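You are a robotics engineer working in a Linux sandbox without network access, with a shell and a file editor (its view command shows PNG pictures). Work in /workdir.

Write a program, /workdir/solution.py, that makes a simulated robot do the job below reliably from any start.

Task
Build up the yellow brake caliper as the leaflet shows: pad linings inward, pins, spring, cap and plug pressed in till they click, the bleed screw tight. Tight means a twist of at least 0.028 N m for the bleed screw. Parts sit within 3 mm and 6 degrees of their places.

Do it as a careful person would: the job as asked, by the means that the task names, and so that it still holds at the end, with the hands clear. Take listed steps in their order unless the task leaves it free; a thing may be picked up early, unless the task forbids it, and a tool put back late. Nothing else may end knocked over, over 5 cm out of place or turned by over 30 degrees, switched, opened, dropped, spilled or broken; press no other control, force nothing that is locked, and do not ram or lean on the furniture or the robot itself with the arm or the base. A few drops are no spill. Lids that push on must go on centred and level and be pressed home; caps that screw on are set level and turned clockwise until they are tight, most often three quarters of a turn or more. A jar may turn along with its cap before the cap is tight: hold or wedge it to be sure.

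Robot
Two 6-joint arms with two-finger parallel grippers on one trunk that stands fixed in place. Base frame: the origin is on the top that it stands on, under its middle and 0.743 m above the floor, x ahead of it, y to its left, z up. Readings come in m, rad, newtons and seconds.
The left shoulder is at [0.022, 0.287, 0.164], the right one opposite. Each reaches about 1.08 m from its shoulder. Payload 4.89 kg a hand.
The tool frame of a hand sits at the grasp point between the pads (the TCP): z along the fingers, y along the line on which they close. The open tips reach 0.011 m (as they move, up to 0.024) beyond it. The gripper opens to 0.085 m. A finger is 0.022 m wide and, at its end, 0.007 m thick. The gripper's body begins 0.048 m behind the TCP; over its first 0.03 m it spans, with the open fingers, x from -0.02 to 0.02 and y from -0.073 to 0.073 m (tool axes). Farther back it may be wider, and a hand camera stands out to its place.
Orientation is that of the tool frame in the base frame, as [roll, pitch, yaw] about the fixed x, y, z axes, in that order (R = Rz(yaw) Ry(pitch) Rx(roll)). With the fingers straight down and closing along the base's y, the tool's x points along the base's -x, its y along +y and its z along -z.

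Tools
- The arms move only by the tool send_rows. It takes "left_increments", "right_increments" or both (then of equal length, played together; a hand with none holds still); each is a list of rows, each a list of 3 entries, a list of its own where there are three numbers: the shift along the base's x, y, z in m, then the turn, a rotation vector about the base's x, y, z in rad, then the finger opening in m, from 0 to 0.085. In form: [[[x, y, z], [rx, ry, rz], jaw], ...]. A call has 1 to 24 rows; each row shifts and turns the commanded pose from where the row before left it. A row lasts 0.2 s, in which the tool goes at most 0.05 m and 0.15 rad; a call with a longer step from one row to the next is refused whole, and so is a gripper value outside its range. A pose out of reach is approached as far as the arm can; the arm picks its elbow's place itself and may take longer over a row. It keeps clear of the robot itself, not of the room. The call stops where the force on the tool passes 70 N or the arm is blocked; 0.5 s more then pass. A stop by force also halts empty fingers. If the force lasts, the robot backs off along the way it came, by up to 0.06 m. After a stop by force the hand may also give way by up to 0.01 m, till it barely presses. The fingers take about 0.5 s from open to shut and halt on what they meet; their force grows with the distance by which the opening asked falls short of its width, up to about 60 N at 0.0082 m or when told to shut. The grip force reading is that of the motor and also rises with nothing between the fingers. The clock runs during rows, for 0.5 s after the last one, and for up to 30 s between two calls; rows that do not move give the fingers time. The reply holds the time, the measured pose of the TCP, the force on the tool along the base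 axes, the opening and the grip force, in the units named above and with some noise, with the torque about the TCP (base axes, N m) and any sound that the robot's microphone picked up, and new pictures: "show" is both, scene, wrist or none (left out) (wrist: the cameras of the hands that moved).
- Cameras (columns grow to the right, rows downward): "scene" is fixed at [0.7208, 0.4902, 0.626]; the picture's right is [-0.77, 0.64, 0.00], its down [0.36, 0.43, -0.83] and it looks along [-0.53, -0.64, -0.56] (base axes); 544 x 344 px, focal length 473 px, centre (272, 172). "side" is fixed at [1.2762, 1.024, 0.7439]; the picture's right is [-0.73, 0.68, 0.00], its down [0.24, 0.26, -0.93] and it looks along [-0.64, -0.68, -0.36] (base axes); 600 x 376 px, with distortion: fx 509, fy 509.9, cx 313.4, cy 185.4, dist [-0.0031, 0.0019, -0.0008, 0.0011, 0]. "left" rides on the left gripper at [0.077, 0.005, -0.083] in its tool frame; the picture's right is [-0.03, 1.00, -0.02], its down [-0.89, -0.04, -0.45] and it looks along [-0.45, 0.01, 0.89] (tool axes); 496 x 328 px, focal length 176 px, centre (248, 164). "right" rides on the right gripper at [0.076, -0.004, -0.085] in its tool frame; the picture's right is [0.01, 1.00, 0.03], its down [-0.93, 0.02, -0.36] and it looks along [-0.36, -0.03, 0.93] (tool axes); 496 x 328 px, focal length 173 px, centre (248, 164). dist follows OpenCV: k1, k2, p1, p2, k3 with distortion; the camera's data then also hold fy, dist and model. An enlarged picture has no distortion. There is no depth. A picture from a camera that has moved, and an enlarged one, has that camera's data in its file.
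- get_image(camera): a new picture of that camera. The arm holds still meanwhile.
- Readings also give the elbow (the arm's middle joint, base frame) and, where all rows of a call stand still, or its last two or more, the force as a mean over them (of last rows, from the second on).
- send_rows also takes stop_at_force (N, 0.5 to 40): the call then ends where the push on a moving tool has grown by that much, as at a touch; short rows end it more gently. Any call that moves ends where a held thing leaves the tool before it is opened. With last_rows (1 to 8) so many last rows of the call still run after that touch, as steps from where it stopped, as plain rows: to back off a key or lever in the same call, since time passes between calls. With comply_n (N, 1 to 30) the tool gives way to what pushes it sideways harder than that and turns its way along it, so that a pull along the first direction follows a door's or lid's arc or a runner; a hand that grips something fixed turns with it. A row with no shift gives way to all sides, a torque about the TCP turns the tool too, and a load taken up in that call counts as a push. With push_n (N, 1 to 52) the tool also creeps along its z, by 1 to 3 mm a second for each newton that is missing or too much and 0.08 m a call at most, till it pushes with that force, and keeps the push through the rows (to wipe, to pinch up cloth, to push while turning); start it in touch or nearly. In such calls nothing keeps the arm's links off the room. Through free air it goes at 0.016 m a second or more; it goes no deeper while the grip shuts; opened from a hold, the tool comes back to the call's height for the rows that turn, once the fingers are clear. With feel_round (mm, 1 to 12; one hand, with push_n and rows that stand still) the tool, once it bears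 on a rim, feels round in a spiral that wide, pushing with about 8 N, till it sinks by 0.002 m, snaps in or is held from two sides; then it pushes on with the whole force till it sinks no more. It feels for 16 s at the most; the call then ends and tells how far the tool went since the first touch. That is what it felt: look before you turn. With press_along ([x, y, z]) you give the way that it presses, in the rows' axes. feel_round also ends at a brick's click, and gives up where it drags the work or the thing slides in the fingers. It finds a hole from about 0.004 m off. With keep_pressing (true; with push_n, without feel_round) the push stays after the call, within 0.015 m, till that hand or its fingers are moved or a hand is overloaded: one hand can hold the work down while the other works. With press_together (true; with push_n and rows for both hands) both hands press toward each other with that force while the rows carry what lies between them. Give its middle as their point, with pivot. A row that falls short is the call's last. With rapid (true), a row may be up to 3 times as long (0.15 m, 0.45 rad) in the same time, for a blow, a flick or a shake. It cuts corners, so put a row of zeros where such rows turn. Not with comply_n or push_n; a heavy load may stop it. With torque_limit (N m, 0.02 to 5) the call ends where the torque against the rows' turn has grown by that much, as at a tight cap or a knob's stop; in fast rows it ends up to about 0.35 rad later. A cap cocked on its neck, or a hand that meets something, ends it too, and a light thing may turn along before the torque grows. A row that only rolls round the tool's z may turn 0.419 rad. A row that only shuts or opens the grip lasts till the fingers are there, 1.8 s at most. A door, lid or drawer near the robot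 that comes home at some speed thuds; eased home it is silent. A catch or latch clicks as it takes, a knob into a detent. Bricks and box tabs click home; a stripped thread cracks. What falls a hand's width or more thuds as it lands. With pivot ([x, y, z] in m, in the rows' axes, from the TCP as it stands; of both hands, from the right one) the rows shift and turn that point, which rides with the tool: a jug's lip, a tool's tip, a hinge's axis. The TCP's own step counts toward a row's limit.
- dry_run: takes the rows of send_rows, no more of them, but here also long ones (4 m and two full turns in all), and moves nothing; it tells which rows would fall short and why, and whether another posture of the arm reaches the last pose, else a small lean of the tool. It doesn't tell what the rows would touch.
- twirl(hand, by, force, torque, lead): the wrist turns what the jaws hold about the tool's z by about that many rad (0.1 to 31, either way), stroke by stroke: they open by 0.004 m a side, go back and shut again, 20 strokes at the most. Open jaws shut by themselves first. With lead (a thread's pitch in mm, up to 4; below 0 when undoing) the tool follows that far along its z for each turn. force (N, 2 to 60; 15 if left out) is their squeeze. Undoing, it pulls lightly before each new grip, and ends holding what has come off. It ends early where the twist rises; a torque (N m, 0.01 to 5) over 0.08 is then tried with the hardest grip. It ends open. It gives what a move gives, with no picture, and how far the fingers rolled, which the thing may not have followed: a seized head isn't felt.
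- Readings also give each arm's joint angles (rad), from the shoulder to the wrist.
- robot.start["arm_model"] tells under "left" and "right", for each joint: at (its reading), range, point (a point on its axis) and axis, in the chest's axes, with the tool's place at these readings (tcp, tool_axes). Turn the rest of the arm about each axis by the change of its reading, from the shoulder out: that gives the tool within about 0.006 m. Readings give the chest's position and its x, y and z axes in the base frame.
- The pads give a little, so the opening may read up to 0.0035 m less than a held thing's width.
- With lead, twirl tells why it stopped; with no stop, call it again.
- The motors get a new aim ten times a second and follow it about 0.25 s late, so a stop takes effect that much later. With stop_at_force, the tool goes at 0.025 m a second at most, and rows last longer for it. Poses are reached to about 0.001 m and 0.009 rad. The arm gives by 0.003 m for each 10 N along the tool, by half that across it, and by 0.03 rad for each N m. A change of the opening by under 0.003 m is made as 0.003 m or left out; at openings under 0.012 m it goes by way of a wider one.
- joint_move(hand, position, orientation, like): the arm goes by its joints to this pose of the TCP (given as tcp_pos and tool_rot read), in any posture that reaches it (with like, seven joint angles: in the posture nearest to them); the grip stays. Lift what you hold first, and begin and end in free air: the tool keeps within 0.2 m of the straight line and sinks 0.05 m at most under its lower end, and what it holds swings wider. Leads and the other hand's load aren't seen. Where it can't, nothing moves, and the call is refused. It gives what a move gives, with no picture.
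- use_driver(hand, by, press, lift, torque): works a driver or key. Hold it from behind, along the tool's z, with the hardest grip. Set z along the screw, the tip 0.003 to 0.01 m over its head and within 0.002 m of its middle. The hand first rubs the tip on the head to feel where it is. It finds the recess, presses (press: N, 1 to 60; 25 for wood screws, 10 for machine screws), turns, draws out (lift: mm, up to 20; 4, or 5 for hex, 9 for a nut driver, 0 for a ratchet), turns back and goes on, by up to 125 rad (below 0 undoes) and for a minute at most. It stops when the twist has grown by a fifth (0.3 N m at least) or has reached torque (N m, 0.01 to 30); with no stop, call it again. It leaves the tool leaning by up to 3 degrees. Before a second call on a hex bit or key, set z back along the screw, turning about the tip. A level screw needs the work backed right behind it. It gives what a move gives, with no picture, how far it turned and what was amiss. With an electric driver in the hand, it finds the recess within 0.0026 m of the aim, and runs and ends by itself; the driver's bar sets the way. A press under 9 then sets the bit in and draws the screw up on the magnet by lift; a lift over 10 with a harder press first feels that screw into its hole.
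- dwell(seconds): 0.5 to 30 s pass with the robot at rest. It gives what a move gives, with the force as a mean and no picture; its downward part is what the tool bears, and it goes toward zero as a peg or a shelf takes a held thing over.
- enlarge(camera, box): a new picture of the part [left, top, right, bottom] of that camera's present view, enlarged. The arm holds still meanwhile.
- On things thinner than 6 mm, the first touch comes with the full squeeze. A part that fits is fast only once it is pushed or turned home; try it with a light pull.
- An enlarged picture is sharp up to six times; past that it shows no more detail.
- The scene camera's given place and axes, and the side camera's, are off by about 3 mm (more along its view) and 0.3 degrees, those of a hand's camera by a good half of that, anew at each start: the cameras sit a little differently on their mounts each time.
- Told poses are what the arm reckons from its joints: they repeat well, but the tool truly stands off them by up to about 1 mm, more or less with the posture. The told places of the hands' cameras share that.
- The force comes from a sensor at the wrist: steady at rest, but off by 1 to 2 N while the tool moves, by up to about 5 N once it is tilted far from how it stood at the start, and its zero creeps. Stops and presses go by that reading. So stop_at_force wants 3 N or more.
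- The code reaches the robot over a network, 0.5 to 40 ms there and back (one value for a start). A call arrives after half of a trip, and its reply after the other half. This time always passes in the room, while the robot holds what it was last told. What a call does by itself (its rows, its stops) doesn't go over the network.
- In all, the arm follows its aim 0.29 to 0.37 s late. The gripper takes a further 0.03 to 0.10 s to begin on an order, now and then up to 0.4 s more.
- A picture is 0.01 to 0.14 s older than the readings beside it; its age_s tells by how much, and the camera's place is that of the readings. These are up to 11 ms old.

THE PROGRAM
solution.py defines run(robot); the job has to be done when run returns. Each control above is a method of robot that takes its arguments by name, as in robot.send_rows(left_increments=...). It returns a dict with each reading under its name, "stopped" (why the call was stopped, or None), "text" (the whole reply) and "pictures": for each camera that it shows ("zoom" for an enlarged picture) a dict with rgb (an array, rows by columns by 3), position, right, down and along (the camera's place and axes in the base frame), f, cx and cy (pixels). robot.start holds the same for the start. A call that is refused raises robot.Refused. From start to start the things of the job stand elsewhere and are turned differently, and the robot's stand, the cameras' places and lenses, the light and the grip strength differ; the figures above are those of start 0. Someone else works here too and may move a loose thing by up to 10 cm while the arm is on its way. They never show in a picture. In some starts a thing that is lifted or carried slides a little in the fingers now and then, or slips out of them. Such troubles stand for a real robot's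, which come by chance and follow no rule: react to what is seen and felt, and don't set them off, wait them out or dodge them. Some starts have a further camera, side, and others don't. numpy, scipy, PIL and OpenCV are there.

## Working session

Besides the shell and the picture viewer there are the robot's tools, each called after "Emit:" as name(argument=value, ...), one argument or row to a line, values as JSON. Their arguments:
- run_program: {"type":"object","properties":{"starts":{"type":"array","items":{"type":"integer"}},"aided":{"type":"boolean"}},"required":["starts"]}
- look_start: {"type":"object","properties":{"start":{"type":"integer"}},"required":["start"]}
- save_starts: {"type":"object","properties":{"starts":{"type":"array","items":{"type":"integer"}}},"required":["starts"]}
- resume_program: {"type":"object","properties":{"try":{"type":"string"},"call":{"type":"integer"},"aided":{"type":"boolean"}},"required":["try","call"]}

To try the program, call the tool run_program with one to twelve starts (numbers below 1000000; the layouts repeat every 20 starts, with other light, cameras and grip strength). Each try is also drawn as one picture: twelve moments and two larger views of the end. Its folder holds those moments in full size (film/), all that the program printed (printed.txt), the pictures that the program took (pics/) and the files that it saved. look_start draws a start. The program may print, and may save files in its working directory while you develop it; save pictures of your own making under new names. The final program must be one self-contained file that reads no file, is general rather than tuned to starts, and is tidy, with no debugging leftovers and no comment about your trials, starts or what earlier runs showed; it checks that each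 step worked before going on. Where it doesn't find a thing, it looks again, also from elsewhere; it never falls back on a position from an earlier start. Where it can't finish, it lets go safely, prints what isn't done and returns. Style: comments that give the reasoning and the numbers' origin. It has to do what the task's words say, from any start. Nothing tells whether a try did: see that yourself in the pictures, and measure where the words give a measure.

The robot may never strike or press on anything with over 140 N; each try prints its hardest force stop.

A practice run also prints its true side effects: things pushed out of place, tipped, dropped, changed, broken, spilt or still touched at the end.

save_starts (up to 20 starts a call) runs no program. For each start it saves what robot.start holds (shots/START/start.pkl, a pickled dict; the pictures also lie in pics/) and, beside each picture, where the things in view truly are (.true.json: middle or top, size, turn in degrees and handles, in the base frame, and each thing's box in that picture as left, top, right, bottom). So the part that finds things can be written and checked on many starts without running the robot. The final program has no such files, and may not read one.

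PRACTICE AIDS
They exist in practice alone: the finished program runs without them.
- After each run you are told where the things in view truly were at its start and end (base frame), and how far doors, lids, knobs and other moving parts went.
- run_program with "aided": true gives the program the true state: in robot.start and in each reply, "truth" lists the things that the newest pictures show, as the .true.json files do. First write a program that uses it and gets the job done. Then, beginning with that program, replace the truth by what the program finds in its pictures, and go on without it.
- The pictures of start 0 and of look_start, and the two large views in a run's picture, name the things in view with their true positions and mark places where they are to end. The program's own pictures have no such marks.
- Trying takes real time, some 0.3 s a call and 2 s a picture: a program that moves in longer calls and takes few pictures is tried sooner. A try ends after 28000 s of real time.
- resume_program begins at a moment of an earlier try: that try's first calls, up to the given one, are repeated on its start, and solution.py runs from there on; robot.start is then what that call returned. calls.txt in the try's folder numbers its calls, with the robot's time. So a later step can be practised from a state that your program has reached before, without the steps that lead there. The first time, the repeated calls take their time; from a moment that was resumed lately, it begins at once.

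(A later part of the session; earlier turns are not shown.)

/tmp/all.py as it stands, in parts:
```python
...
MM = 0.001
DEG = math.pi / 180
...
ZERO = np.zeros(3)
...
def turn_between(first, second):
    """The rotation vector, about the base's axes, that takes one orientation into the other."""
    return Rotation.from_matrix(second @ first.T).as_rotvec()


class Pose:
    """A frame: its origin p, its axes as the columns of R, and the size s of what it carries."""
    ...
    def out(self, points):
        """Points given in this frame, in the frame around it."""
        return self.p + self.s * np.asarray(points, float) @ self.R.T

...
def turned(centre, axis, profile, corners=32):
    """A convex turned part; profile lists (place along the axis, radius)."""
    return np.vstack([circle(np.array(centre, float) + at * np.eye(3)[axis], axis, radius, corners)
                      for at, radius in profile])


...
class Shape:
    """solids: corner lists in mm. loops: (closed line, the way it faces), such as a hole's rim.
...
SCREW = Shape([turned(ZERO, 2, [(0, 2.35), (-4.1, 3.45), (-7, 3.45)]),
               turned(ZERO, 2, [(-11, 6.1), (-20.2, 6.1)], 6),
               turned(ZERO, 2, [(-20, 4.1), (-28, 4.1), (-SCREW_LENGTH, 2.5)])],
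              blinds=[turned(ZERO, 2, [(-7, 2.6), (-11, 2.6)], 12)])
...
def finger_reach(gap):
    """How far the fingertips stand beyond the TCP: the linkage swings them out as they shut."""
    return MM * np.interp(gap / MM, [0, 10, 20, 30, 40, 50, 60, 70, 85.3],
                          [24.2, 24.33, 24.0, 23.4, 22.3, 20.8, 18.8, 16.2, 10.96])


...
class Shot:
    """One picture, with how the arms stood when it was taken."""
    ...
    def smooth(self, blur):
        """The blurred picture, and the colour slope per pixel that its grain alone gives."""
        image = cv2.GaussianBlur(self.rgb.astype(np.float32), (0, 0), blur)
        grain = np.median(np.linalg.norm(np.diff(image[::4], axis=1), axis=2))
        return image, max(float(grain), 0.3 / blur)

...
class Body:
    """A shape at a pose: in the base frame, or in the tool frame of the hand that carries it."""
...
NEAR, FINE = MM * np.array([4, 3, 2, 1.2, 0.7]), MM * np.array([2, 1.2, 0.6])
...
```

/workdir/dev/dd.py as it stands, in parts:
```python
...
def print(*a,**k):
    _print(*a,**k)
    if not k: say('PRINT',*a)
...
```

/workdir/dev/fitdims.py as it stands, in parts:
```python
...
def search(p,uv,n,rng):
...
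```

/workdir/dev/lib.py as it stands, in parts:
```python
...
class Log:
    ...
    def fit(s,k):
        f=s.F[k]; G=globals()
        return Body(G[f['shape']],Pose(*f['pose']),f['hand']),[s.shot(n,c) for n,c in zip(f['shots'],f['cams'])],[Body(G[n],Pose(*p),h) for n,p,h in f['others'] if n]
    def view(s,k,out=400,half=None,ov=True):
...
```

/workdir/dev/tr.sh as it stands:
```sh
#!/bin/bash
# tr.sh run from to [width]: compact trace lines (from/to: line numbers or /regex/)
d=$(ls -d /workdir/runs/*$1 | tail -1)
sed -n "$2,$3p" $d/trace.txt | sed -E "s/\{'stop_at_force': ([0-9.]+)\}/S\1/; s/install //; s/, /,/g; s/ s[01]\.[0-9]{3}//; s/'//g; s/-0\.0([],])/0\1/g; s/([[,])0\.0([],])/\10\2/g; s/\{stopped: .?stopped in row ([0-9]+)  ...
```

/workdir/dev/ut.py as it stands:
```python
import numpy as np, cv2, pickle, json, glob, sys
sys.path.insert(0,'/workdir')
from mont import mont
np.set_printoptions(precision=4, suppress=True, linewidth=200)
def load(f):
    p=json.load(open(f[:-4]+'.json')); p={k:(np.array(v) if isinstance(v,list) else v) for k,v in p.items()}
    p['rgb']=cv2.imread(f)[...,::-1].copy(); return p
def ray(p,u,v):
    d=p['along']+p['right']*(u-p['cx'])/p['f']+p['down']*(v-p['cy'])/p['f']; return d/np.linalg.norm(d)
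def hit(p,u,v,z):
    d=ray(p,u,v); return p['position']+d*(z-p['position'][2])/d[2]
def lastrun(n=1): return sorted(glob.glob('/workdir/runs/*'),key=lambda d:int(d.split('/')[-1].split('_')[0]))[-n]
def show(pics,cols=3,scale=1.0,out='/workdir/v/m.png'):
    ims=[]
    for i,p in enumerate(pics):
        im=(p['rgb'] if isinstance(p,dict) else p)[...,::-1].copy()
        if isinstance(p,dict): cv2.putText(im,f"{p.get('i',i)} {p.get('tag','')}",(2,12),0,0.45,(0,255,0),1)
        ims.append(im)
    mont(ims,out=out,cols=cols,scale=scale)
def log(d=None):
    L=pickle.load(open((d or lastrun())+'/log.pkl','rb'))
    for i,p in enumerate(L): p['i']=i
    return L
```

```bash
cd /workdir/dev && cat > t30.py <<'EOF'
from lib import *
L=Log('040_start87')
show(L.view(343,380,ov=False)+L.view(343,380)+L.view(355,380),3)
EOF
python t30.py; cd ..; for d in runs/040_start* runs/036_start*; do echo -n "${d#runs/} "; grep -m1 "see_in_hand SCREW" $d/trace.txt | cut -d'W' -f2- | cut -c1-90; done
```

```text
040_start81  [1.2, 0.0, 6.1] [-179.9, -0.0, 60.3] s1.029 d[0.9, 0.0, -0.3] m0.48 n389 ['ri66', 'sc67',
040_start82  [0.2, 0.2, 7.4] [-179.9, -0.8, 0.3] s0.998 d[-0.1, 0.2, 0.4] m0.46 n317 ['le69', 'sc70', 
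040_start83  [-0.4, 0.1, 7.2] [179.9, 0.9, -179.7] s1.016 d[-0.2, 0.1, 0.3] m0.44 n291 ['le88', 'sc89'
040_start84  [1.1, 0.0, 5.3] [-179.7, -0.1, 120.3] s0.997 d[0.8, 0.0, -1.7] m0.65 n221 ['ri97', 'sc98'
040_start85  [0.0, 0.1, 6.1] [179.8, -1.3, -0.4] s1.019 d[0.0, 0.1, -1.1] m0.46 n403 ['le75', 'sc76', 
040_start86  [-0.5, 0.1, 7.2] [179.8, 0.3, 120.1] s1.042 d[-1.1, 0.1, 0.6] m0.76 n179 ['le76', 'sc77']
040_start87  [0.7, -0.1, 6.7] [-176.4, 2.0, 60.2] s1.018 d[0.4, -0.1, -0.7] m0.47 n406 ['ri79', 'sc80'
040_start88  [0.1, -0.1, 6.3] [-179.9, -1.7, -0.0] s1.037 d[0.6, -0.1, -0.3] m0.54 n305 ['le71', 'sc72
040_start89  [-0.5, -0.3, 6.9] [179.8, -1.0, -0.0] s1.015 d[-0.5, -0.3, -0.3] m0.57 n224 ['le64', 'si6
040_start91  [-0.2, 0.2, 6.9] [-179.8, -0.6, -0.1] s0.993 d[0.2, 0.2, -0.6] m0.50 n332 ['le79', 'sc80'
040_start92 040_start94  [0.4, -0.2, 6.8] [179.2, 1.0, 120.0] s1.003 d[0.6, -0.2, -0.5] m0.50 n330 ['ri70', 'sc71'
036_start70  [-0.1, -0.1, 6.9] [-179.4, -0.0, 119.9] s0.981 d[-0.3, -0.1, -0.2] m0.50 n419 ['ri67', 's
036_start73  [0.0, -0.0, 6.5] [-179.9, 1.3, -179.9] s0.999 d[0.3, -0.0, -0.0] m0.59 n288 ['le79', 'sc8
036_start75  [0.3, -0.3, 6.2] [179.9, 1.4, 0.2] s1.019 d[0.3, -0.3, -0.5] m0.60 n323 ['le68', 'sc69', 
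036_start76  [0.2, -0.5, 5.3] [-180.0, -0.4, 0.0] s1.032 d[-0.1, -0.5, -1.0] m0.53 n291 ['le68', 'sc69
036_start77  [0.2, 0.1, 8.8] [-180.0, -1.0, 0.2] s0.983 d[0.4, 0.1, 1.2] m0.54 n359 ['le83', 'sc84', '
036_start78  [0.1, -0.1, 8.2] [-179.8, 0.7, -0.1] s0.981 d[-0.0, -0.1, 1.2] m0.58 n294 ['le92', 'sc93'
036_start79  [-0.7, 0.1, 7.5] [-180.0, 0.0, 179.9] s0.992 d[-0.9, 0.1, 0.4] m0.67 n178 ['le78', 'sc79'
036_start80  [-1.3, 0.0, 9.1] [-179.7, -1.6, 180.0] s0.967 d[-1.0, 0.0, 1.2] m0.55 n302 ['ri99', 'sc10
036_start90  [1.4, -0.0, 6.9] [179.4, 0.0, 119.8] s0.980 d[1.1, -0.0, -0.7] m0.55 n384 ['ri71', 'sc72'
036_start93  [-0.4, 0.4, 8.2] [-179.9, 0.5, -179.8] s0.998 d[-0.2, 0.4, 0.6] m0.50 n289 ['le169', 'sc1
```

View /workdir/v/m.png

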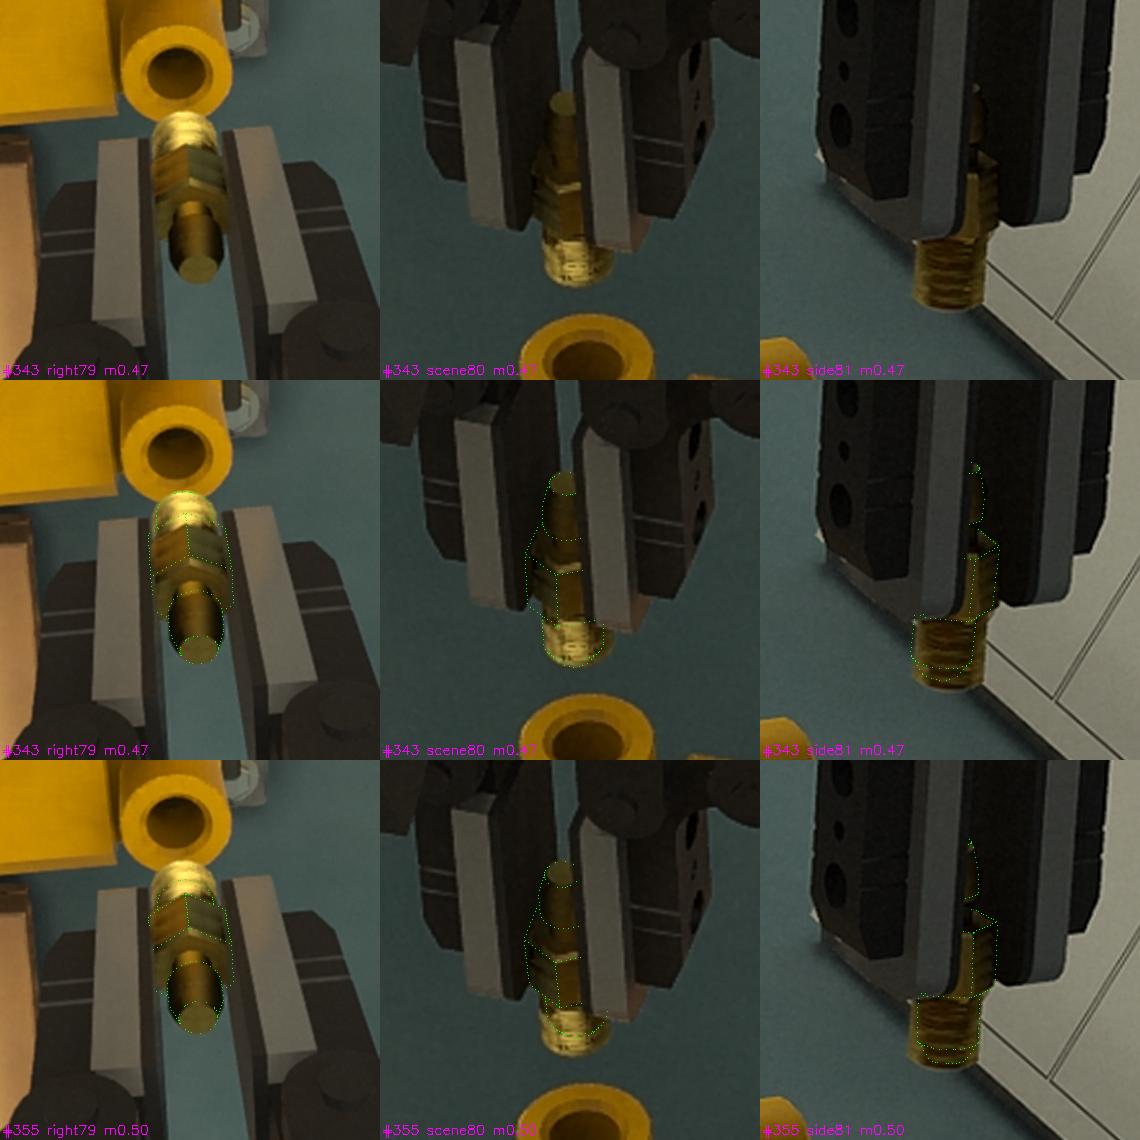

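```bash
cd /workdir && sed -n 88,128p src/c_models.py; sed -n 1,34p src/b_shape.py; cd dev; cat > t31.py <<'EOF'
from lib import *
R=[]
for d in sorted(glob.glob('/workdir/runs/040_start*')):
    L=Log(d); ks=[k for k,f in enumerate(L.F) if f['caller']=='see_in_hand' and f['shape']=='SCREW']
    if not ks: continue
    ims=L.view(ks[0],380); names=[L.S[n]['cam'] for n in L.F[ks[0]]['shots']]
    if 'side' in names: R.append(ims[names.index('side')])
show(R[:6],3)
EOF
python t31.py
```

```text
    board = prism([(-95, 0), (-92, 0), (58, 261.5), (56, 262.5)], (-207, 207))
    ribs = [prism([(-90, 2), (79, 2), (8, 174)], (x - 1, x + 1)) for x in (-124, 124)]
    base = box((-92, 95), (-207, 207), (0, 2))
    return Shape([solid[:, [1, 0, 2]] for solid in (board, base)],
                 blinds=[rib[:, [1, 0, 2]] for rib in ribs])


# Pin: origin where the shank leaves the head, x towards the point.
PIN_LENGTH, HEAD_LENGTH = 80.0, 11.0
PIN_HEAD = turned(ZERO, 0, [(-HEAD_LENGTH, 4.55), (0, 4.55)])
PIN = Shape([turned(ZERO, 0, [(0, 2.5), (75, 2.5), (PIN_LENGTH, 1)]), PIN_HEAD], patch=Shape([PIN_HEAD]))

# Screw, plug and cap: origin in the middle of the top, z up.
SCREW_LENGTH, PLUG_LENGTH, CAP_LENGTH = 30.5, 22.7, 14.0
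SCREW = Shape([turned(ZERO, 2, [(0, 2.35), (-4.1, 3.45), (-7, 3.45)]),
               turned(ZERO, 2, [(-11, 6.1), (-20.2, 6.1)], 6),
               turned(ZERO, 2, [(-20, 4.1), (-28, 4.1), (-SCREW_LENGTH, 2.5)])],
              blinds=[turned(ZERO, 2, [(-7, 2.6), (-11, 2.6)], 12)])
PLUG = Shape([turned(ZERO, 2, [(0, 6.2), (-11.5, 6.2)]),
              turned(ZERO, 2, [(-11.5, 8.6), (-13.3, 8.6)]),
              turned(ZERO, 2, [(-13, 4.4), (-PLUG_LENGTH, 4.0)])])
# The cap is dead black, so its top is drawn rounded: then only its outline counts.
CAP = Shape([turned(ZERO, 2, [(1.8 * math.cos(a) - 1.8, 4.6 + 1.8 * math.sin(a))
                              for a in np.linspace(0, math.pi / 2, 5)] + [(-CAP_LENGTH, 6.4)])])
CALIPER, PAD, SPRING = caliper_shape(), pad_shape(), spring_shape()
RACK, BLOCK, LEAFLET = rack_shape(), block_shape(), leaflet_shape()

# The robot's mast, in the base frame: its leaning pole, its neck, and the bracket that juts from it.
MAST_POLE = np.vstack([circle((0, 0, 80), 2, 20.5), circle((-170, 0, 800), 2, 20.5)])
MAST_STEM = Shape([MAST_POLE, turned(ZERO, 2, [(0, 30), (90, 30)])])
MAST_VIEW = Shape([MAST_POLE, turned(ZERO, 2, [(0, 50), (45, 50)]), box((-100, 73), (-26, 26), (86, 106))])

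CORNER_X, CORNER_RADIUS = 6.05, 4.95  # the fingertips' rounded corners


def finger_reach(gap):
    """How far the fingertips stand beyond the TCP: the linkage swings them out as they shut."""
    return MM * np.interp(gap / MM, [0, 10, 20, 30, 40, 50, 60, 70, 85.3],
                          [24.2, 24.33, 24.0, 23.4, 22.3, 20.8, 18.8, 16.2, 10.96])


# ---------------------------------------------------------------------------------------------
# Shapes: things as sets of convex solids, from which their visible edges follow
# ---------------------------------------------------------------------------------------------

def box(xs, ys, zs):
    return np.array(list(itertools.product(xs, ys, zs)), float)


def prism(outline, ys):
    """An outline in the x-z plane, drawn out along y."""
    return np.array([(x, y, z) for x, z in outline for y in ys], float)


def circle(centre, axis, radius, corners=32):
    """A circle about the x (0), y (1) or z (2) axis."""
    angles = np.arange(corners) * 2 * math.pi / corners
    points = np.tile(np.array(centre, float), (corners, 1))
    points[:, (axis + 1) % 3] += radius * np.cos(angles)
    points[:, (axis + 2) % 3] += radius * np.sin(angles)
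    return points


def turned(centre, axis, profile, corners=32):
    """A convex turned part; profile lists (place along the axis, radius)."""
    return np.vstack([circle(np.array(centre, float) + at * np.eye(3)[axis], axis, radius, corners)
                      for at, radius in profile])


def mirrored(outline):
    return list(outline) + [(-x, z) for x, z in outline]


class Shape:
    """solids: corner lists in mm. loops: (closed line, the way it faces), such as a hole's rim.
```

View /workdir/v/m.png

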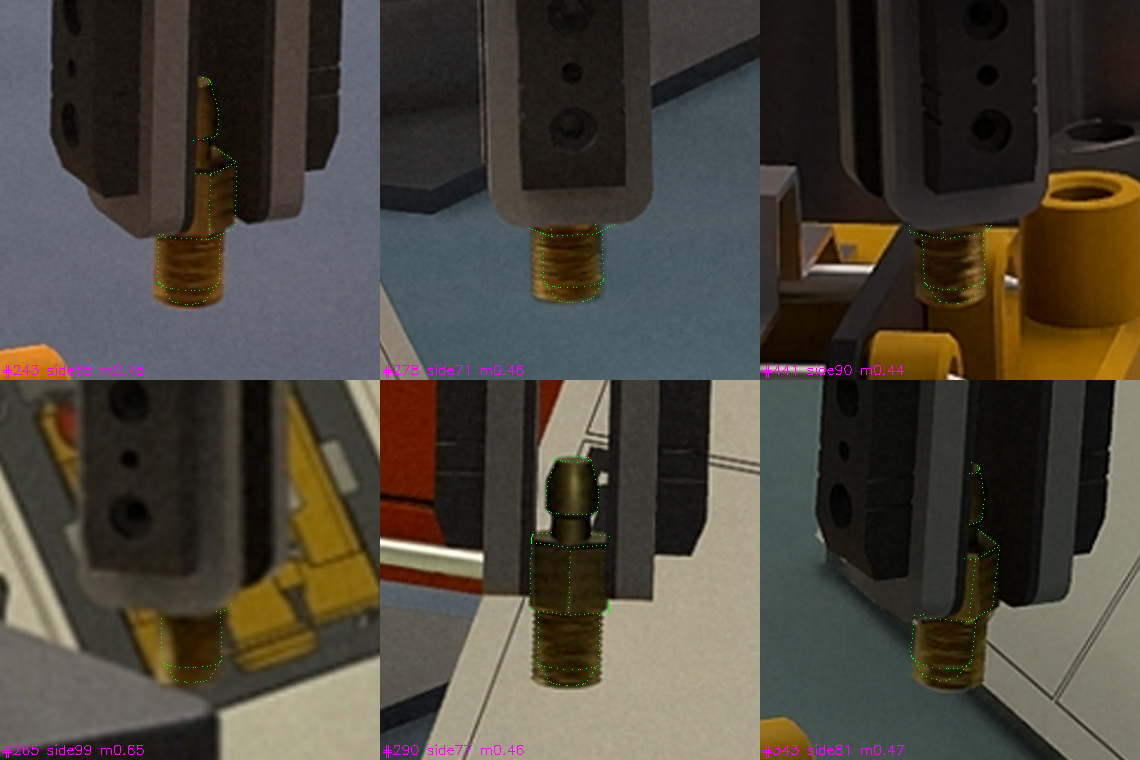

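```bash
cd /workdir/dev; cat > t32.py <<'EOF'
from lib import *
D=[]
for d in sorted(glob.glob('/workdir/runs/040_start*')+glob.glob('/workdir/runs/036_start*')):
    L=Log(d); ks=[k for k,f in enumerate(L.F) if f['caller']=='see_in_hand' and f['shape']=='SCREW']
    if ks: b,sh,o=L.fit(ks[0]); D.append((Pose(*L.F[ks[0]]['before']),b.hand,sh,o))
doubts = np.array([3 * MM, 0.3 * MM, 3 * MM, 0.005, 0.05, 0.005, 0]); pads=Pose((finger_reach(0.0105) - 7 * MM) * Z)
def mk(r=4.1,l=30.5,hx=6.1,h0=11,h1=20.2,n0=2.35,n1=3.45,nz=7):
    return Shape([turned(ZERO, 2, [(0, n0), (-4.1, n1), (-nz, n1)]),turned(ZERO, 2, [(-h0, hx), (-h1, hx)], 6),turned(ZERO, 2, [(-19.5, r), (-l, r)])],blinds=[turned(ZERO, 2, [(-7, 2.6), (-11, 2.6)], 12)])
def ev(S):
    M=[];T=[];P=[]
    for pose,h,sh,o in D:
        b=Body(S,pose,h); M.append(fit(b,sh,doubts,NEAR,o,hinge=pads)); T.append(turn_between(pose.R,b.pose.R)[1]/DEG); P.append((b.pose.out(-0.03*Z)-pose.out(-0.03*Z))/MM)
    return 'm %.3f min %.2f tilt %.2f max %.2f nose mean %s sd %s'%(np.mean(M),min(M),np.std(T),np.abs(T).max(),np.mean(P,0).round(2),np.std(P,0).round(2))
print('old',ev(SCREW))
for r in (4.5,4.7,4.9): print(r,ev(mk(r,30)))
for l in (29,29.5,30.5): print(l,ev(mk(4.7,l)))
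for k,vs in dict(hx=(6.3,6.5),h0=(10.5,11.5),h1=(19.7,20.7),n0=(2.1,2.6),n1=(3.3,3.6),nz=(6.5,7.5)).items():
    for v in vs: print(k,v,ev(mk(4.7,30,**{k:v})))
EOF
python t32.py
```

```text
old m 0.544 min 0.44 tilt 1.28 max 4.01 nose mean [-0.05 -0.02 -0.1 ] sd [0.89 0.19 0.77]
4.5 m 0.635 min 0.50 tilt 0.46 max 1.15 nose mean [ 0.28 -0.02 -0.12] sd [0.4  0.17 0.6 ]
4.7 m 0.661 min 0.53 tilt 0.36 max 0.83 nose mean [ 0.21 -0.01 -0.22] sd [0.37 0.18 0.63]
4.9 m 0.669 min 0.53 tilt 0.29 max 0.86 nose mean [ 0.12 -0.01 -0.38] sd [0.38 0.19 0.64]
29 m 0.617 min 0.50 tilt 1.10 max 2.10 nose mean [ 0.22 -0.01 -0.14] sd [0.56 0.19 0.64]
29.5 m 0.630 min 0.50 tilt 0.67 max 1.56 nose mean [ 0.24 -0.01 -0.02] sd [0.45 0.19 0.61]
30.5 m 0.695 min 0.57 tilt 0.41 max 1.51 nose mean [ 0.16 -0.01 -0.62] sd [0.36 0.18 0.65]
hx 6.3 m 0.677 min 0.57 tilt 0.42 max 0.91 nose mean [ 0.17 -0.02 -0.23] sd [0.37 0.19 0.6 ]
hx 6.5 m 0.668 min 0.58 tilt 0.43 max 1.00 nose mean [ 0.17 -0.02 -0.24] sd [0.38 0.19 0.61]
h0 10.5 m 0.649 min 0.54 tilt 0.37 max 0.81 nose mean [ 0.19 -0.01 -0.25] sd [0.38 0.18 0.63]
h0 11.5 m 0.677 min 0.51 tilt 0.48 max 1.10 nose mean [ 0.16 -0.01 -0.36] sd [0.39 0.19 0.62]
h1 19.7 m 0.700 min 0.56 tilt 0.33 max 0.78 nose mean [ 0.21 -0.01 -0.24] sd [0.37 0.18 0.64]
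h1 20.7 m 0.643 min 0.50 tilt 0.39 max 1.10 nose mean [ 0.2 -0.  -0.2] sd [0.37 0.18 0.64]
n0 2.1 m 0.634 min 0.50 tilt 0.45 max 1.15 nose mean [ 0.24  0.01 -0.3 ] sd [0.4  0.17 0.64]
n0 2.6 m 0.640 min 0.50 tilt 0.43 max 0.99 nose mean [ 0.24  0.   -0.25] sd [0.38 0.17 0.63]
n1 3.3 m 0.643 min 0.54 tilt 0.43 max 1.07 nose mean [ 0.21  0.01 -0.24] sd [0.38 0.17 0.63]
n1 3.6 m 0.659 min 0.55 tilt 0.38 max 0.87 nose mean [ 0.2  -0.   -0.22] sd [0.36 0.18 0.63]
nz 6.5 m 0.657 min 0.54 tilt 0.36 max 0.86 nose mean [ 0.2  -0.01 -0.2 ] sd [0.37 0.18 0.63]
nz 7.5 m 0.649 min 0.53 tilt 0.40 max 0.91 nose mean [ 0.19 -0.01 -0.23] sd [0.37 0.18 0.63]
```

```bash
cd /workdir/dev; cat > t33.py <<'EOF'
from lib import *
import sys
def load(name):
    D=[]
    for d in sorted(glob.glob('/workdir/runs/040_start*')+glob.glob('/workdir/runs/036_start*')):
        L=Log(d); ks=[k for k,f in enumerate(L.F) if f['caller']=='see_in_hand' and f['shape']==name]
        if ks: b,sh,o=L.fit(ks[0]); D.append((Pose(*L.F[ks[0]]['before']),b.hand,sh,o))
    return D
Shot.smooth=functools.lru_cache(maxsize=200)(Shot.smooth.__wrapped__)
doubts = np.array([3 * MM, 0.3 * MM, 3 * MM, 0.005, 0.05, 0.005, 0]); pads=Pose((finger_reach(0.0105) - 7 * MM) * Z)
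def screw(r,l,hx,h0,h1,n0,n1,nz):
    return Shape([turned(ZERO, 2, [(0, n0), (-4.1, n1), (-nz, n1)]),turned(ZERO, 2, [(-h0, hx), (-h1, hx)], 6),turned(ZERO, 2, [(-h1+0.2, r), (-l, r)])],blinds=[turned(ZERO, 2, [(-7, 2.6), (-11, 2.6)], 12)])
def plug(r0,z1,rf,z2,r1,r2,l):
    return Shape([turned(ZERO, 2, [(0, r0), (-z1, r0)]),turned(ZERO, 2, [(-z1, rf), (-z2, rf)]),turned(ZERO, 2, [(-z2+0.3, r1), (-l, r2)])])
def pin(rh,lh,r,c,rt,l):
    return Shape([turned(ZERO, 0, [(0, r), (c, r), (l, rt)]), turned(ZERO, 0, [(-lh, rh), (0, rh)])])
for name,mk,P,nose in (('SCREW',screw,dict(r=4.8,l=30.4,hx=6.3,h0=11.3,h1=19.8,n0=2.35,n1=3.5,nz=7),-0.03*Z),('PLUG',plug,dict(r0=6.2,z1=11.5,rf=8.6,z2=13.3,r1=4.4,r2=4.0,l=22.7),-0.0227*Z),('PIN',pin,dict(rh=4.55,lh=11,r=2.5,c=75,rt=1,l=80),0.08*X)):
    D=load(name)
    def ev(P):
        S=mk(**P); M=[];T=[];N=[]
        for pose,h,sh,o in D:
            b=Body(S,pose,h); M.append(fit(b,sh,doubts,NEAR,o,hinge=pads)); T.append(turn_between(pose.R,b.pose.R)[1]/DEG); N.append((b.pose.out(nose)-pose.out(nose))/MM)
        return np.mean(M),'m %.3f min %.2f tilt %.2f max %.2f nose mean %s sd %s'%(np.mean(M),min(M),np.std(T),np.abs(T).max(),np.mean(N,0).round(2),np.std(N,0).round(2))
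    m,t=ev(P); print(name,t)
    for k in P:
        for d in (0.25,-0.25):
            ok=False
            for _ in range(4):
                Q=dict(P); Q[k]=round(Q[k]+d,2); m2,t2=ev(Q)
                if m2>m+0.003: P,m,t,ok=Q,m2,t2,True
                else: break
            if ok: break
    print(P,t,flush=True)
EOF
timeout 560 python t33.py
```

```text
SCREW m 0.724 min 0.58 tilt 0.41 max 1.32 nose mean [ 0.1  -0.02 -0.59] sd [0.36 0.19 0.66]
{'r': 4.8, 'l': 30.4, 'hx': 6.3, 'h0': 11.3, 'h1': 19.55, 'n0': 2.35, 'n1': 3.5, 'nz': 7} m 0.728 min 0.59 tilt 0.39 max 1.30 nose mean [ 0.11 -0.02 -0.56] sd [0.35 0.2  0.68]
PLUG m 0.619 min 0.55 tilt 0.41 max 1.11 nose mean [ 0.11 -0.03 -0.38] sd [0.24 0.21 0.41]
{'r0': 5.95, 'z1': 11.5, 'rf': 8.6, 'z2': 13.55, 'r1': 4.65, 'r2': 3.75, 'l': 22.7} m 0.649 min 0.58 tilt 0.45 max 1.52 nose mean [ 0.07 -0.04 -0.45] sd [0.22 0.19 0.41]
PIN m 0.696 min 0.57 tilt 0.94 max 2.76 nose mean [ 0.36 -0.24  0.26] sd [0.47 0.41 1.33]
{'rh': 4.8, 'lh': 11, 'r': 2.75, 'c': 75, 'rt': 1, 'l': 79.75} m 0.765 min 0.65 tilt 0.98 max 3.04 nose mean [ 0.6  -0.41  0.29] sd [0.47 0.52 1.39]
```

```bash
cd /workdir; for d in runs/040_start* runs/036_start*; do python - $d <<'EOF'
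import sys,re
L=open(sys.argv[1]+'/trace.txt').read().split('\n')
i=next((k for k,l in enumerate(L) if 'see_in_hand SCREW' in l),None)
if i:
    z=lambda l: float(re.search(r'\[(-?[\d.]+), (-?[\d.]+), (-?[\d.]+)\] F',l).group(3))
    j=next(k for k in range(i,len(L)) if 'slide tare' in L[k]); e=next(k for k in range(j,len(L)) if 'tighten' in L[k]); f=next(k for k in range(e,len(L)) if 'let_go' in L[k])
    print(sys.argv[1][5:],'backs',[round(13.1-z(L[j])+z(l),1) for l in L[j+1:e]],'strokes',sum('pivot' in l for l in L[e:f]))
EOF
done; n=$(grep -n "thread has not" runs/040_start83/trace.txt | cut -d: -f1); dev/tr.sh 040_start83 $((n-14)) $n 160; grep -n "PLAN\|MEAS" runs/040_start83/trace.txt | tail -8 | cut -c1-150
```

```text
040_start81 backs [5.7] strokes 24
040_start82 backs [6.1] strokes 25
040_start83 backs [3.5] strokes 28
040_start84 backs [6.0] strokes 20
040_start85 backs [5.7] strokes 22
040_start86 backs [3.5] strokes 23
040_start87 backs [8.5, 7.4] strokes 1
040_start88 backs [5.5] strokes 22
040_start89 backs [5.3] strokes 22
040_start91 backs [6.7] strokes 17
040_start94 backs [6.3] strokes 20
036_start70 backs [5.0] strokes 24
036_start73 backs [5.6] strokes 18
036_start75 backs [5.4] strokes 21
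036_start76 backs [7.5] strokes 25
036_start77 backs [6.2] strokes 22
036_start78 backs [5.6] strokes 18
036_start79 backs [4.5] strokes 28
036_start80 backs [6.1] strokes 26
036_start90 backs [6.6] strokes 19
036_start93 backs [4.3] strokes 20
 550.9 tighten roll l 24 {pivot: [0,0.0,0],torque_limit: 0.085} [182.0,0.1,128.0] F [0.3,0.9,0.9] gap 10.8 40.1 T 0.02 j -0.091 
 552.8 tighten roll l 6 {pivot: [0,0.0,0],torque_limit: 0.085} [181.9,0.2,127.7] F [0.6,1.2,1.2] gap 10.8 39.7 T 0.02 j -0.504 
 553.9 tighten grip l 1  [181.8,0.2,127.7] F [0.3,0.9,1.3] gap 20.4 0.0 T 0.01 j -0.504 
 555.8 tighten roll l 6  [182.0,0.3,128.0] F [-0.6,0.2,1.3] gap 20.4 0.1 T 0.01 j 1.585 
 556.9 tighten grip l 1  [181.9,0.3,128.1] F [-0.4,0.8,1.5] gap 10.8 30.1 T 0.01 j 1.585 
 562.4 tighten roll l 24 {pivot: [0,0.0,0],torque_limit: 0.085} [181.9,0.3,127.8] F [0.6,1.1,1.4] gap 10.8 29.5 T 0.01 j -0.089 
 564.2 tighten roll l 6 {pivot: [0,0.0,0],torque_limit: 0.085} [181.9,0.4,127.8] F [-0.3,1.1,1.6] gap 10.8 29.5 T 0.01 j -0.51 
 565.3 tighten grip l 1  [181.9,0.4,127.7] F [-0.3,1.1,1.3] gap 20.9 0.0 T 0.01 j -0.51 
 567.2 tighten roll l 6  [181.8,0.2,128.4] F [-0.3,0.4,0.9] gap 20.9 0.1 T 0.0 j 1.587 
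 568.3 tighten grip l 1  [181.8,0.2,128.4] F [0,0.5,1.2] gap 10.8 39.7 T -0.01 j 1.587 
 573.8 tighten roll l 24 {pivot: [0,0.0,0],torque_limit: 0.085} [181.8,0.2,128.1] F [-0.4,0.9,1.2] gap 10.8 39.9 T 0.02 j -0.084 
 575.7 tighten roll l 6 {pivot: [0,0.0,0],torque_limit: 0.085} [181.8,0.2,128.1] F [0.7,0.5,0.8] gap 10.8 39.5 T 0.0 j -0.508 
 576.8 let_go grip l 1  [181.8,0.2,128.1] F [0.7,0.6,0.6] gap 20.4 0.0 
 578.3 put_away let_go l 4  [181.5,-0.1,178.2] F [-0.2,1.1,0.4] gap 20.4 0.0 
 578.3 PRINT bleed screw: its thread has not taken
652: 353.9 PLAN bleed screw left   lean 0 cost 0.00 short 0.000 [[1.17, 0.66, 0.04, -0.2], [0.98, 0.42, 0.13, 1.59]]
817: 580.0 PLAN bleed screw left begun  lean 0 cost 0.00 short 0.000 [[0.98, 0.42, 0.13, 1.58], [0.98, 0.42, 0.13, 1.59]]
869: 624.1 MEASURE bleed screw fast [-0.1 -0.1  0.1] 0.3
870: 624.1 PLAN inlet plug left   lean 0 cost 0.00 short 0.000 [[1.18, 0.71, 0.05, -0.19], [0.81, 0.3, 0.13, -0.15]]
900: 649.1 MEASURE inlet plug fast [ 0.  -0.1  0.2] 0.2
901: 649.1 PLAN dust cap left   lean 0 cost 0.00 short 0.000 [[1.3, 0.66, 0.05, 0.01], [0.98, 0.42, 0.14, 0.02]]
974: 685.4 MEASURE dust cap  [-0.2 -0.5  1.3] 0.9
999: 703.0 MEASURE dust cap fast [-0.4 -0.2  0.4] 1.7
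```

```bash
cd /workdir; awk 'NR>584 && /SCREW/ && $0 !~ /\[90\.0/ {print}' runs/040_start87/trace.txt | awk '{m=$(NF-2); if (m>="m0.38") print $1,$2,$3,$5,$6,$7,$(NF-2),$(NF-1),$NF}' | head -40; dev/tr.sh 040_start87 586 625 120 | awk '{print $1,$2,$3,$5,$6,$(NF-2),$(NF-1),$NF}'
```

```text
308.6 fit#419 match_among [213.9, 182.6, 30.6] m0.49 n45 ['ri94']
314.0 fit#434 match_among [207.9, 182.7, 30.6] m0.42 n48 ['ri97']
314.0 fit#435 match_among [209.7, 181.2, 30.6] m0.43 n48 ['ri97']
314.0 fit#436 match_among [209.7, 181.2, 30.6] m0.39 n44 ['ri97']
314.0 fit#437 match_among [183.2, 223.7, 30.5] m0.38 n22 ['ri97']
314.0 fit#441 match_among [183.7, 223.1, 30.5] m0.39 n94 ['ri98']
319.7 fit#449 match_among [210.4, 180.6, 30.7] m0.40 n48 ['ri100']
323.7 fit#490 match_among [214.5, 180.9, 30.8] m0.40 n43 ['ri110']
323.7 fit#491 match_among [215.1, 182.9, 30.8] m0.42 n44 ['ri110']
392.3 fit#707 settled [273.5, -16.8, 114.3] n232 ['sc174', 'si175']
392.3 fit#708 settled [273.5, -16.7, 114.3] n236 ['sc174', 'si175']
392.3 fit#709 settled [273.6, -16.9, 114.4] n230 ['sc174', 'si175']
392.3 fit#710 settled [273.7, -16.2, 119.5] n265 ['sc174', 'si175']
392.3 fit#711 settled [273.9, -16.2, 119.7] n263 ['sc174', 'si175']
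392.3 fit#712 settled [273.5, -16.6, 120.4] n267 ['sc174', 'si175']
392.3 fit#713 settled [274.0, -16.4, 120.6] n270 ['sc174', 'si175']
392.3 fit#714 settled [274.6, -16.1, 120.5] n268 ['sc174', 'si175']
392.3 fit#715 settled [273.5, -16.6, 120.9] n267 ['sc174', 'si175']
428.7 fit#810 match_among [208.4, 184.0, 30.8] m0.45 n51 ['ri200']
428.7 fit#811 match_among [208.8, 183.9, 30.8] m0.38 n52 ['ri200']
433.2 fit#825 match_among [209.0, 183.5, 30.8] m0.42 n52 ['ri203']
436.9 fit#867 match_among [209.7, 184.5, 30.8] m0.41 n52 ['ri213']
436.9 fit#873 match_among [180.4, 224.5, 30.8] m0.38 n90 ['ri214']
501.4 fit#1079 settled [273.5, -16.3, 114.3] n220 ['sc276', 'si277']
501.4 fit#1080 settled [273.6, -16.0, 114.4] n227 ['sc276', 'si277']
501.4 fit#1081 settled [273.7, -16.0, 114.3] n216 ['sc276', 'si277']
501.4 fit#1082 settled [273.8, -16.1, 120.5] n271 ['sc276', 'si277']
501.4 fit#1083 settled [273.8, -15.8, 119.6] n263 ['sc276', 'si277']
501.4 fit#1084 settled [273.7, -16.0, 119.5] n249 ['sc276', 'si277']
501.4 fit#1085 settled [273.4, -15.7, 123.5] n310 ['sc276', 'si277']
501.4 fit#1086 settled [274.9, -15.2, 120.7] n268 ['sc276', 'si277']
501.4 fit#1087 settled [273.3, -16.0, 120.8] n267 ['sc276', 'si277']
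537.2 fit#1186 match_among [207.7, 183.6, 30.8] m0.42 n53 ['ri303']
537.2 fit#1193 match_among [179.1, 224.6, 30.8] m0.42 n86 ['ri304']
540.9 fit#1231 match_among [209.8, 182.5, 30.8] m0.40 n157 ['ri314']
615.4 fit#1444 settled [273.4, -16.3, 114.3] n220 ['sc377', 'si378']
615.4 fit#1445 settled [273.4, -16.1, 114.4] n253 ['sc377', 'si378']
615.4 fit#1446 settled [273.6, -16.2, 114.3] n216 ['sc377', 'si378']
615.4 fit#1447 settled [274.0, -16.1, 120.4] n269 ['sc377', 'si378']
615.4 fit#1448 settled [273.7, -16.0, 119.6] n263 ['sc377', 'si378']
302.7 look_at travel 3 [249.0,8.3,180.7] gap 20.5 0.0
302.7 fit#374 close_look [342.7,-29.1,-8.8] [0.1,0,130.4] m0.74 n991 [ri83]
302.7 fit#375 close_look [342.9,-28.7,-8.2] [0.1,0,130.4] m0.61 n824 [sc84]
302.7 fit#376 close_look [342.4,-27.9,-8.5] [0.1,0,130.4] m0.61 n1094 [si85]
302.7 fit#377 settled [272.4,-15.9,114.1] [-0.7,2.6,127.4] m0.19 n434 [ri83,sc84,si85]
302.7 fit#378 settled [273.0,-15.5,114.7] [-0.1,2.5,112.6] m0.19 n477 [ri83,sc84,si85]
302.7 fit#379 settled [272.7,-16.0,114.7] [0.2,2.0,151.7] m0.19 n479 [ri83,sc84,si85]
302.7 fit#380 settled [273.9,-17.2,119.8] [0.1,-1.1,128.7] m0.16 n508 [ri83,sc84,si85]
302.7 fit#381 settled [274.3,-16.7,119.6] [1.1,-0.6,113.2] m0.19 n505 [ri83,sc84,si85]
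302.7 fit#382 settled [273.9,-16.9,119.4] [-0.2,-0.8,152.0] m0.16 n502 [ri83,sc84,si85]
302.7 fit#383 settled [274.0,-17.3,120.3] [0,-1.3,128.7] m0.17 n510 [ri83,sc84,si85]
302.7 fit#384 settled [274.6,-16.7,120.1] [1.4,-0.6,111.1] m0.19 n508 [ri83,sc84,si85]
302.7 fit#385 settled [274.4,-17.1,120.6] [0.1,-1.5,150.9] m0.16 n497 [ri83,sc84,si85]
302.7 fit#386 match_among [373.1,-78.4,66.3] [90.0,0,43.6] m0.78 n32 [ri86]
302.7 fit#387 match_among [369.2,-69.9,66.3] [90.0,0,60.1] m0.27 n69 [ri86]
302.7 fit#388 match_among [343.0,-51.2,66.3] [90.0,0,-120.9] m0.43 n62 [ri86]
302.7 fit#389 match_among [337.0,-43.3,66.3] [90.0,0,-148.9] m0.15 n75 [ri86]
302.7 fit#390 match_among [302.8,11.7,66.9] [90.0,0,-148.1] m0.42 n52 [ri87]
302.7 fit#391 match_among [296.1,6.6,66.9] [90.0,0,-135.1] m0.24 n64 [ri87]
302.7 fit#392 match_among [327.7,-19.2,66.9] [90.0,0,58.3] m0.27 n78 [ri87]
302.7 fit#393 match_among [315.0,-18.9,66.8] [90.0,0,45.3] m0.49 n65 [ri87]
302.7 fit#394 match_among [353.3,-68.7,68.3] [90.0,0,16.6] m0.20 n145 [ri88]
302.7 fit#395 match_among [343.9,-67.3,68.3] [90.0,0,30.7] m0.28 n116 [ri88]
302.7 fit#396 match_among [335.7,-71.4,68.3] [90.0,0,-73.7] m0.32 n41 [ri88]
302.7 fit#397 match_among [370.4,-79.9,68.3] [90.0,0,46.3] m0.44 n20 [ri88]
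302.7 fit#398 match_among [309.4,169.4,18.3] [90.0,0,59.2] m0.14 n189 [ri89]
302.7 fit#399 match_among [278.8,193.1,18.3] [90.0,0,-134.8] m0.26 n174 [ri89]
302.7 fit#400 match_among [279.3,188.4,18.4] [90.0,0,-121.0] m0.11 n181 [ri89]
302.7 fit#401 match_among [285.3,201.5,18.4] [90.0,0,-150.8] m0.12 n150 [ri89]
302.7 fit#402 match_among [326.7,-42.9,100.9] [90.0,0,119.1] m0.19 n273 [ri90]
302.7 fit#403 match_among [325.7,-41.5,100.9] [90.0,0,133.9] m0.22 n210 [ri90]
302.7 fit#404 match_among [299.0,-32.2,100.9] [90.0,0,-139.5] m0.32 n243 [ri90]
302.7 fit#405 match_among [302.9,-29.6,100.9] [90.0,0,-150.6] m0.22 n249 [ri90]
302.7 fit#406 match_among [272.3,-17.4,89.9] [90.0,0,-59.6] m0.28 n203 [ri91]
302.7 fit#407 match_among [309.9,-20.3,89.8] [90.0,0,44.7] m0.21 n281 [ri91]
302.7 fit#408 match_among [298.6,-9.6,89.9] [90.0,0,92.8] m0.32 n219 [ri91]
302.7 fit#409 match_among [279.1,-11.3,89.8] [90.0,0,-74.1] m0.30 n249 [ri91]
302.7 fit#410 match_among [306.3,154.7,17.8] [90.0,0,-132.9] m0.29 n160 [ri92]
302.7 fit#411 match_among [335.3,126.7,17.8] [90.0,0,43.0] m0.27 n165 [ri92]
302.7 fit#412 match_among [337.9,130.4,17.8] [90.0,0,58.2] m0.16 n199 [ri92]
```

```bash
cd /workdir; for d in runs/040_start*; do echo -n "${d#runs/} "; awk '/PLAN first pin/{exit} /match_among PIN/{printf "%s%s,%s %s %s | ", $5,$6,$10,$(NF-2),$(NF-1)}' $d/trace.txt | sed -E 's/\.[0-9],/,/g; s/\.[0-9]\]//g; s/\[//g; s/,,/,/g'; echo; done; grep -n "PIN\|PLAN\|PRINT\|take grip" runs/040_start83/trace.txt | awk '/PLAN second pin/{f=1} f' | head -32 | cut -c1-150
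```

```text
040_start81 490,203,-179 m0.73 n87 | 491,154,-179 m0.70 n97 | 419,199,0 m0.45 n83 | 420,150,0 m0.49 n89 | 491,154,-179 m0.70 n97 | 420,150,0 m0.49 n89 | 398,202,0 m0.28 n65 | 
040_start82 564,99,-145 m0.62 n77 | 591,60,-145 m0.66 n84 | 509,59,36 m0.59 n76 | 536,20,33 m0.49 n78 | 564,99,-145 m0.62 n77 | 509,59,36 m0.59 n76 | 513,5,36 m0.23 n59 | 
040_start83 103,-208,13 m0.48 n90 | 94,-161,11 m0.77 n94 | 176,-190,-168 m0.46 n88 | 162,-146,-167 m0.58 n92 | 103,-208,13 m0.48 n90 | 176,-190,-168 m0.46 n88 | 186,-140,-167 m0.32 n69 | 103,-208,11 m0.62 n186 | 191,-190,-167 m0.40 n193 | 181,-142,-167 m0.26 n134 | 
040_start84 123,217,-173 m0.64 n117 | 129,169,-173 m0.72 n118 | 55,207,5 m0.49 n111 | 61,159,5 m0.45 n110 | 123,217,-173 m0.64 n117 | 55,207,5 m0.49 n111 | 37,158,7 m0.36 n82 | 
040_start85 565,84,-179 m0.71 n113 | 564,133,-179 m0.60 n100 | 481,132,1 m0.45 n101 | 483,83,1 m0.50 n110 | 564,133,-179 m0.60 n100 | 481,132,1 m0.45 n101 | 472,83,0 m0.41 n76 | 
040_start86 191,-288,6 m0.69 n102 | 185,-238,6 m0.68 n114 | 264,-278,-172 m0.43 n98 | 256,-228,-169 m0.51 n110 | 185,-238,6 m0.68 n114 | 256,-228,-169 m0.51 n110 | 285,-276,-172 m0.23 n73 | 
040_start87 306,194,-142 m0.54 n79 | 335,155,-143 m0.70 n74 | 280,112,35 m0.55 n75 | 249,153,36 m0.54 n83 | 306,194,-142 m0.54 n79 | 249,153,36 m0.54 n83 | 256,97,37 m0.40 n56 | 
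040_start88 563,70,163 m0.74 n110 | 550,22,163 m0.79 n117 | 481,39,-15 m0.51 n111 | 494,87,-15 m0.51 n104 | 563,70,163 m0.74 n110 | 494,87,-15 m0.51 n104 | 461,48,-15 m0.26 n87 | 
040_start89 465,97,162 m0.78 n97 | 451,50,162 m0.69 n88 | 384,71,-17 m0.50 n87 | 398,118,-17 m0.55 n97 | 451,50,162 m0.69 n88 | 384,71,-17 m0.50 n87 | 377,120,-17 m0.09 n66 | 
040_start91 622,37,-175 m0.64 n112 | 618,84,-175 m0.62 n103 | 552,32,3 m0.31 n111 | 550,79,4 m0.44 n102 | 618,84,-175 m0.62 n103 | 550,79,4 m0.44 n102 | 531,30,4 m0.32 n98 | 
040_start92 527,114,-153 m0.68 n108 | 504,157,-152 m0.51 n95 | 466,81,25 m0.49 n99 | 444,124,26 m0.54 n89 | 504,157,-152 m0.51 n95 | 444,124,26 m0.54 n89 | 446,73,27 m0.23 n75 | 
040_start94 472,201,150 m0.75 n97 | 449,159,150 m0.68 n91 | 389,194,-30 m0.53 n90 | 413,235,-30 m0.54 n98 | 449,159,150 m0.68 n91 | 389,194,-30 m0.53 n90 | 394,246,-29 m0.23 n71 | 
313: 187.8 PLAN second pin left   lean 0 cost 1.50 short 0.054 [[1.22, 0.61, 0.05, -1.73], [1.17, 0.37, 0.11, -1.89]]
316: 194.7  fit#206 match_among PIN [105.4, -207.3, 29.9] [0.0, -0.0, 11.2] s1.016 d[1.8, 1.2, -0.1] m0.67 n277 ['le54']
317: 194.7  fit#207 match_among PIN [105.6, -207.2, 30.0] [0.0, 0.0, 11.2] s1.016 d[-0.2, -0.8, 0.0] m0.68 n280 ['le54']
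320: 198.9 take grip l 1  [147.6, -198.7, 47.1] F [0.6, 0.2, 0.6] gap 5.6 64.4 
328: 208.0  fit#211 see_in_hand PIN [-38.2, -0.6, 27.0] [-179.7, 12.3, 0.5] s1.016 d[0.1, -0.6, 1.4] m0.61 n452 ['le55', 'sc56', 'si57']
346: 229.5  fit#215 settled PIN [39.3, 19.4, 93.9] [0.1, -1.4, 5.0] s1.016 d[-0.6, 0.3, -1.7] m0.36 n164 ['le58', 'sc59', 'si60']
347: 229.5  fit#216 settled PIN [40.0, 19.5, 88.8] [0.1, -5.9, 5.0] s1.016 d[-0.0, 0.4, -2.5] m0.63 n162 ['le58', 'sc59', 'si60']
348: 229.5  fit#217 settled PIN [37.3, 19.1, 95.4] [0.3, 0.3, 5.0] s1.016 d[1.4, 0.3, -0.2] m0.37 n153 ['le58', 'sc59', 'si60']
349: 229.5  fit#218 settled PIN [39.4, 20.1, 88.8] [0.1, -5.5, 4.5] s1.016 d[3.4, 1.4, -2.3] m0.74 n160 ['le58', 'sc59', 'si60']
350: 229.5  fit#219 settled PIN [31.6, 18.3, 95.5] [0.3, 0.4, 5.3] s1.016 d[-0.3, -0.1, -0.1] m0.32 n120 ['le58', 'sc59', 'si60']
351: 229.5  fit#220 settled PIN [32.0, 19.7, 87.7] [0.1, -6.1, 4.4] s1.016 d[-0.0, 1.3, -3.1] m0.66 n121 ['le58', 'sc59', 'si60']
352: 229.5  fit#221 settled PIN [94.0, 24.1, 95.1] [-0.0, -0.9, 4.9] s1.016 d[-0.5, -0.1, 0.1] m0.22 n344 ['le58', 'sc59', 'si60']
353: 229.5  fit#222 settled PIN [94.5, 24.3, 94.4] [0.1, -5.4, 4.6] s1.016 d[-0.0, 0.1, -0.1] m0.19 n348 ['le58', 'sc59', 'si60']
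354: 229.5  fit#223 settled PIN [88.7, 23.7, 95.0] [0.1, -1.1, 4.6] s1.016 d[-0.8, -0.1, 0.0] m0.18 n421 ['le58', 'sc59', 'si60']
355: 229.5  fit#224 settled PIN [93.8, 24.3, 93.8] [0.1, -5.8, 4.6] s1.016 d[4.3, 0.5, -0.4] m0.20 n371 ['le58', 'sc59', 'si60']
356: 229.5  fit#225 settled PIN [85.8, 23.5, 94.8] [0.0, -1.1, 4.9] s1.016 d[1.4, 0.1, -0.2] m0.21 n442 ['le58', 'sc59', 'si60']
357: 229.5  fit#226 settled PIN [85.1, 23.4, 93.5] [-0.0, -5.6, 5.1] s1.016 d[0.6, 0.0, -0.4] m0.17 n465 ['le58', 'sc59', 'si60']
358: 229.5  fit#227 settled PIN [79.4, 23.1, 94.7] [0.0, -1.2, 4.5] s1.016 d[0.0, 0.2, -0.3] m0.23 n429 ['le58', 'sc59', 'si60']
359: 229.5  fit#228 settled PIN [81.8, 23.6, 92.9] [0.0, -5.7, 4.5] s1.016 d[2.4, 0.6, -0.6] m0.23 n431 ['le58', 'sc59', 'si60']
360: 229.5  fit#229 settled PIN [74.6, 23.1, 94.2] [0.1, -1.6, 4.0] s1.016 d[0.3, 0.6, -0.8] m0.28 n426 ['le58', 'sc59', 'si60']
361: 229.5  fit#230 settled PIN [74.7, 22.9, 92.3] [-0.1, -5.7, 4.6] s1.016 d[0.3, 0.5, -0.9] m0.31 n431 ['le58', 'sc59', 'si60']
362: 229.5  fit#231 settled PIN [70.9, 22.6, 94.4] [-0.0, -1.3, 4.3] s1.016 d[1.6, 0.6, -0.6] m0.29 n347 ['le58', 'sc59', 'si60']
363: 229.5  fit#232 settled PIN [69.8, 22.4, 91.7] [-0.1, -5.9, 4.7] s1.016 d[0.5, 0.4, -1.2] m0.38 n341 ['le58', 'sc59', 'si60']
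364: 229.5  fit#233 settled PIN [64.1, 22.0, 94.3] [-0.1, -1.2, 4.4] s1.016 d[-0.1, 0.4, -0.7] m0.28 n307 ['le58', 'sc59', 'si60']
365: 229.5  fit#234 settled PIN [65.4, 22.0, 91.0] [-0.0, -6.0, 4.7] s1.016 d[1.2, 0.4, -1.5] m0.41 n313 ['le58', 'sc59', 'si60']
366: 229.5  fit#235 settled PIN [59.7, 21.7, 94.8] [0.0, -0.3, 4.4] s1.016 d[0.6, 0.6, -0.3] m0.24 n289 ['le58', 'sc59', 'si60']
367: 229.5  fit#236 settled PIN [60.2, 21.7, 90.5] [0.0, -6.1, 4.5] s1.016 d[1.0, 0.5, -1.6] m0.41 n286 ['le58', 'sc59', 'si60']
368: 229.5  fit#237 settled PIN [53.5, 21.5, 93.9] [-0.1, -1.4, 4.1] s1.016 d[-0.6, 0.8, -1.1] m0.29 n249 ['le58', 'sc59', 'si60']
369: 229.5  fit#238 settled PIN [54.3, 21.3, 90.0] [0.0, -6.1, 4.4] s1.016 d[0.2, 0.6, -1.8] m0.47 n243 ['le58', 'sc59', 'si60']
370: 229.5  fit#239 settled PIN [49.0, 21.2, 94.3] [-0.1, -0.8, 4.2] s1.016 d[0.0, 0.9, -0.7] m0.27 n217 ['le58', 'sc59', 'si60']
371: 229.5  fit#240 settled PIN [49.6, 21.1, 89.7] [-0.0, -5.8, 4.4] s1.016 d[0.5, 0.8, -1.8] m0.46 n217 ['le58', 'sc59', 'si60']
372: 229.5  fit#241 settled PIN [44.7, 20.7, 94.5] [-0.0, -0.5, 4.3] s1.016 d[0.8, 0.9, -0.6] m0.28 n194 ['le58', 'sc59', 'si60']
```

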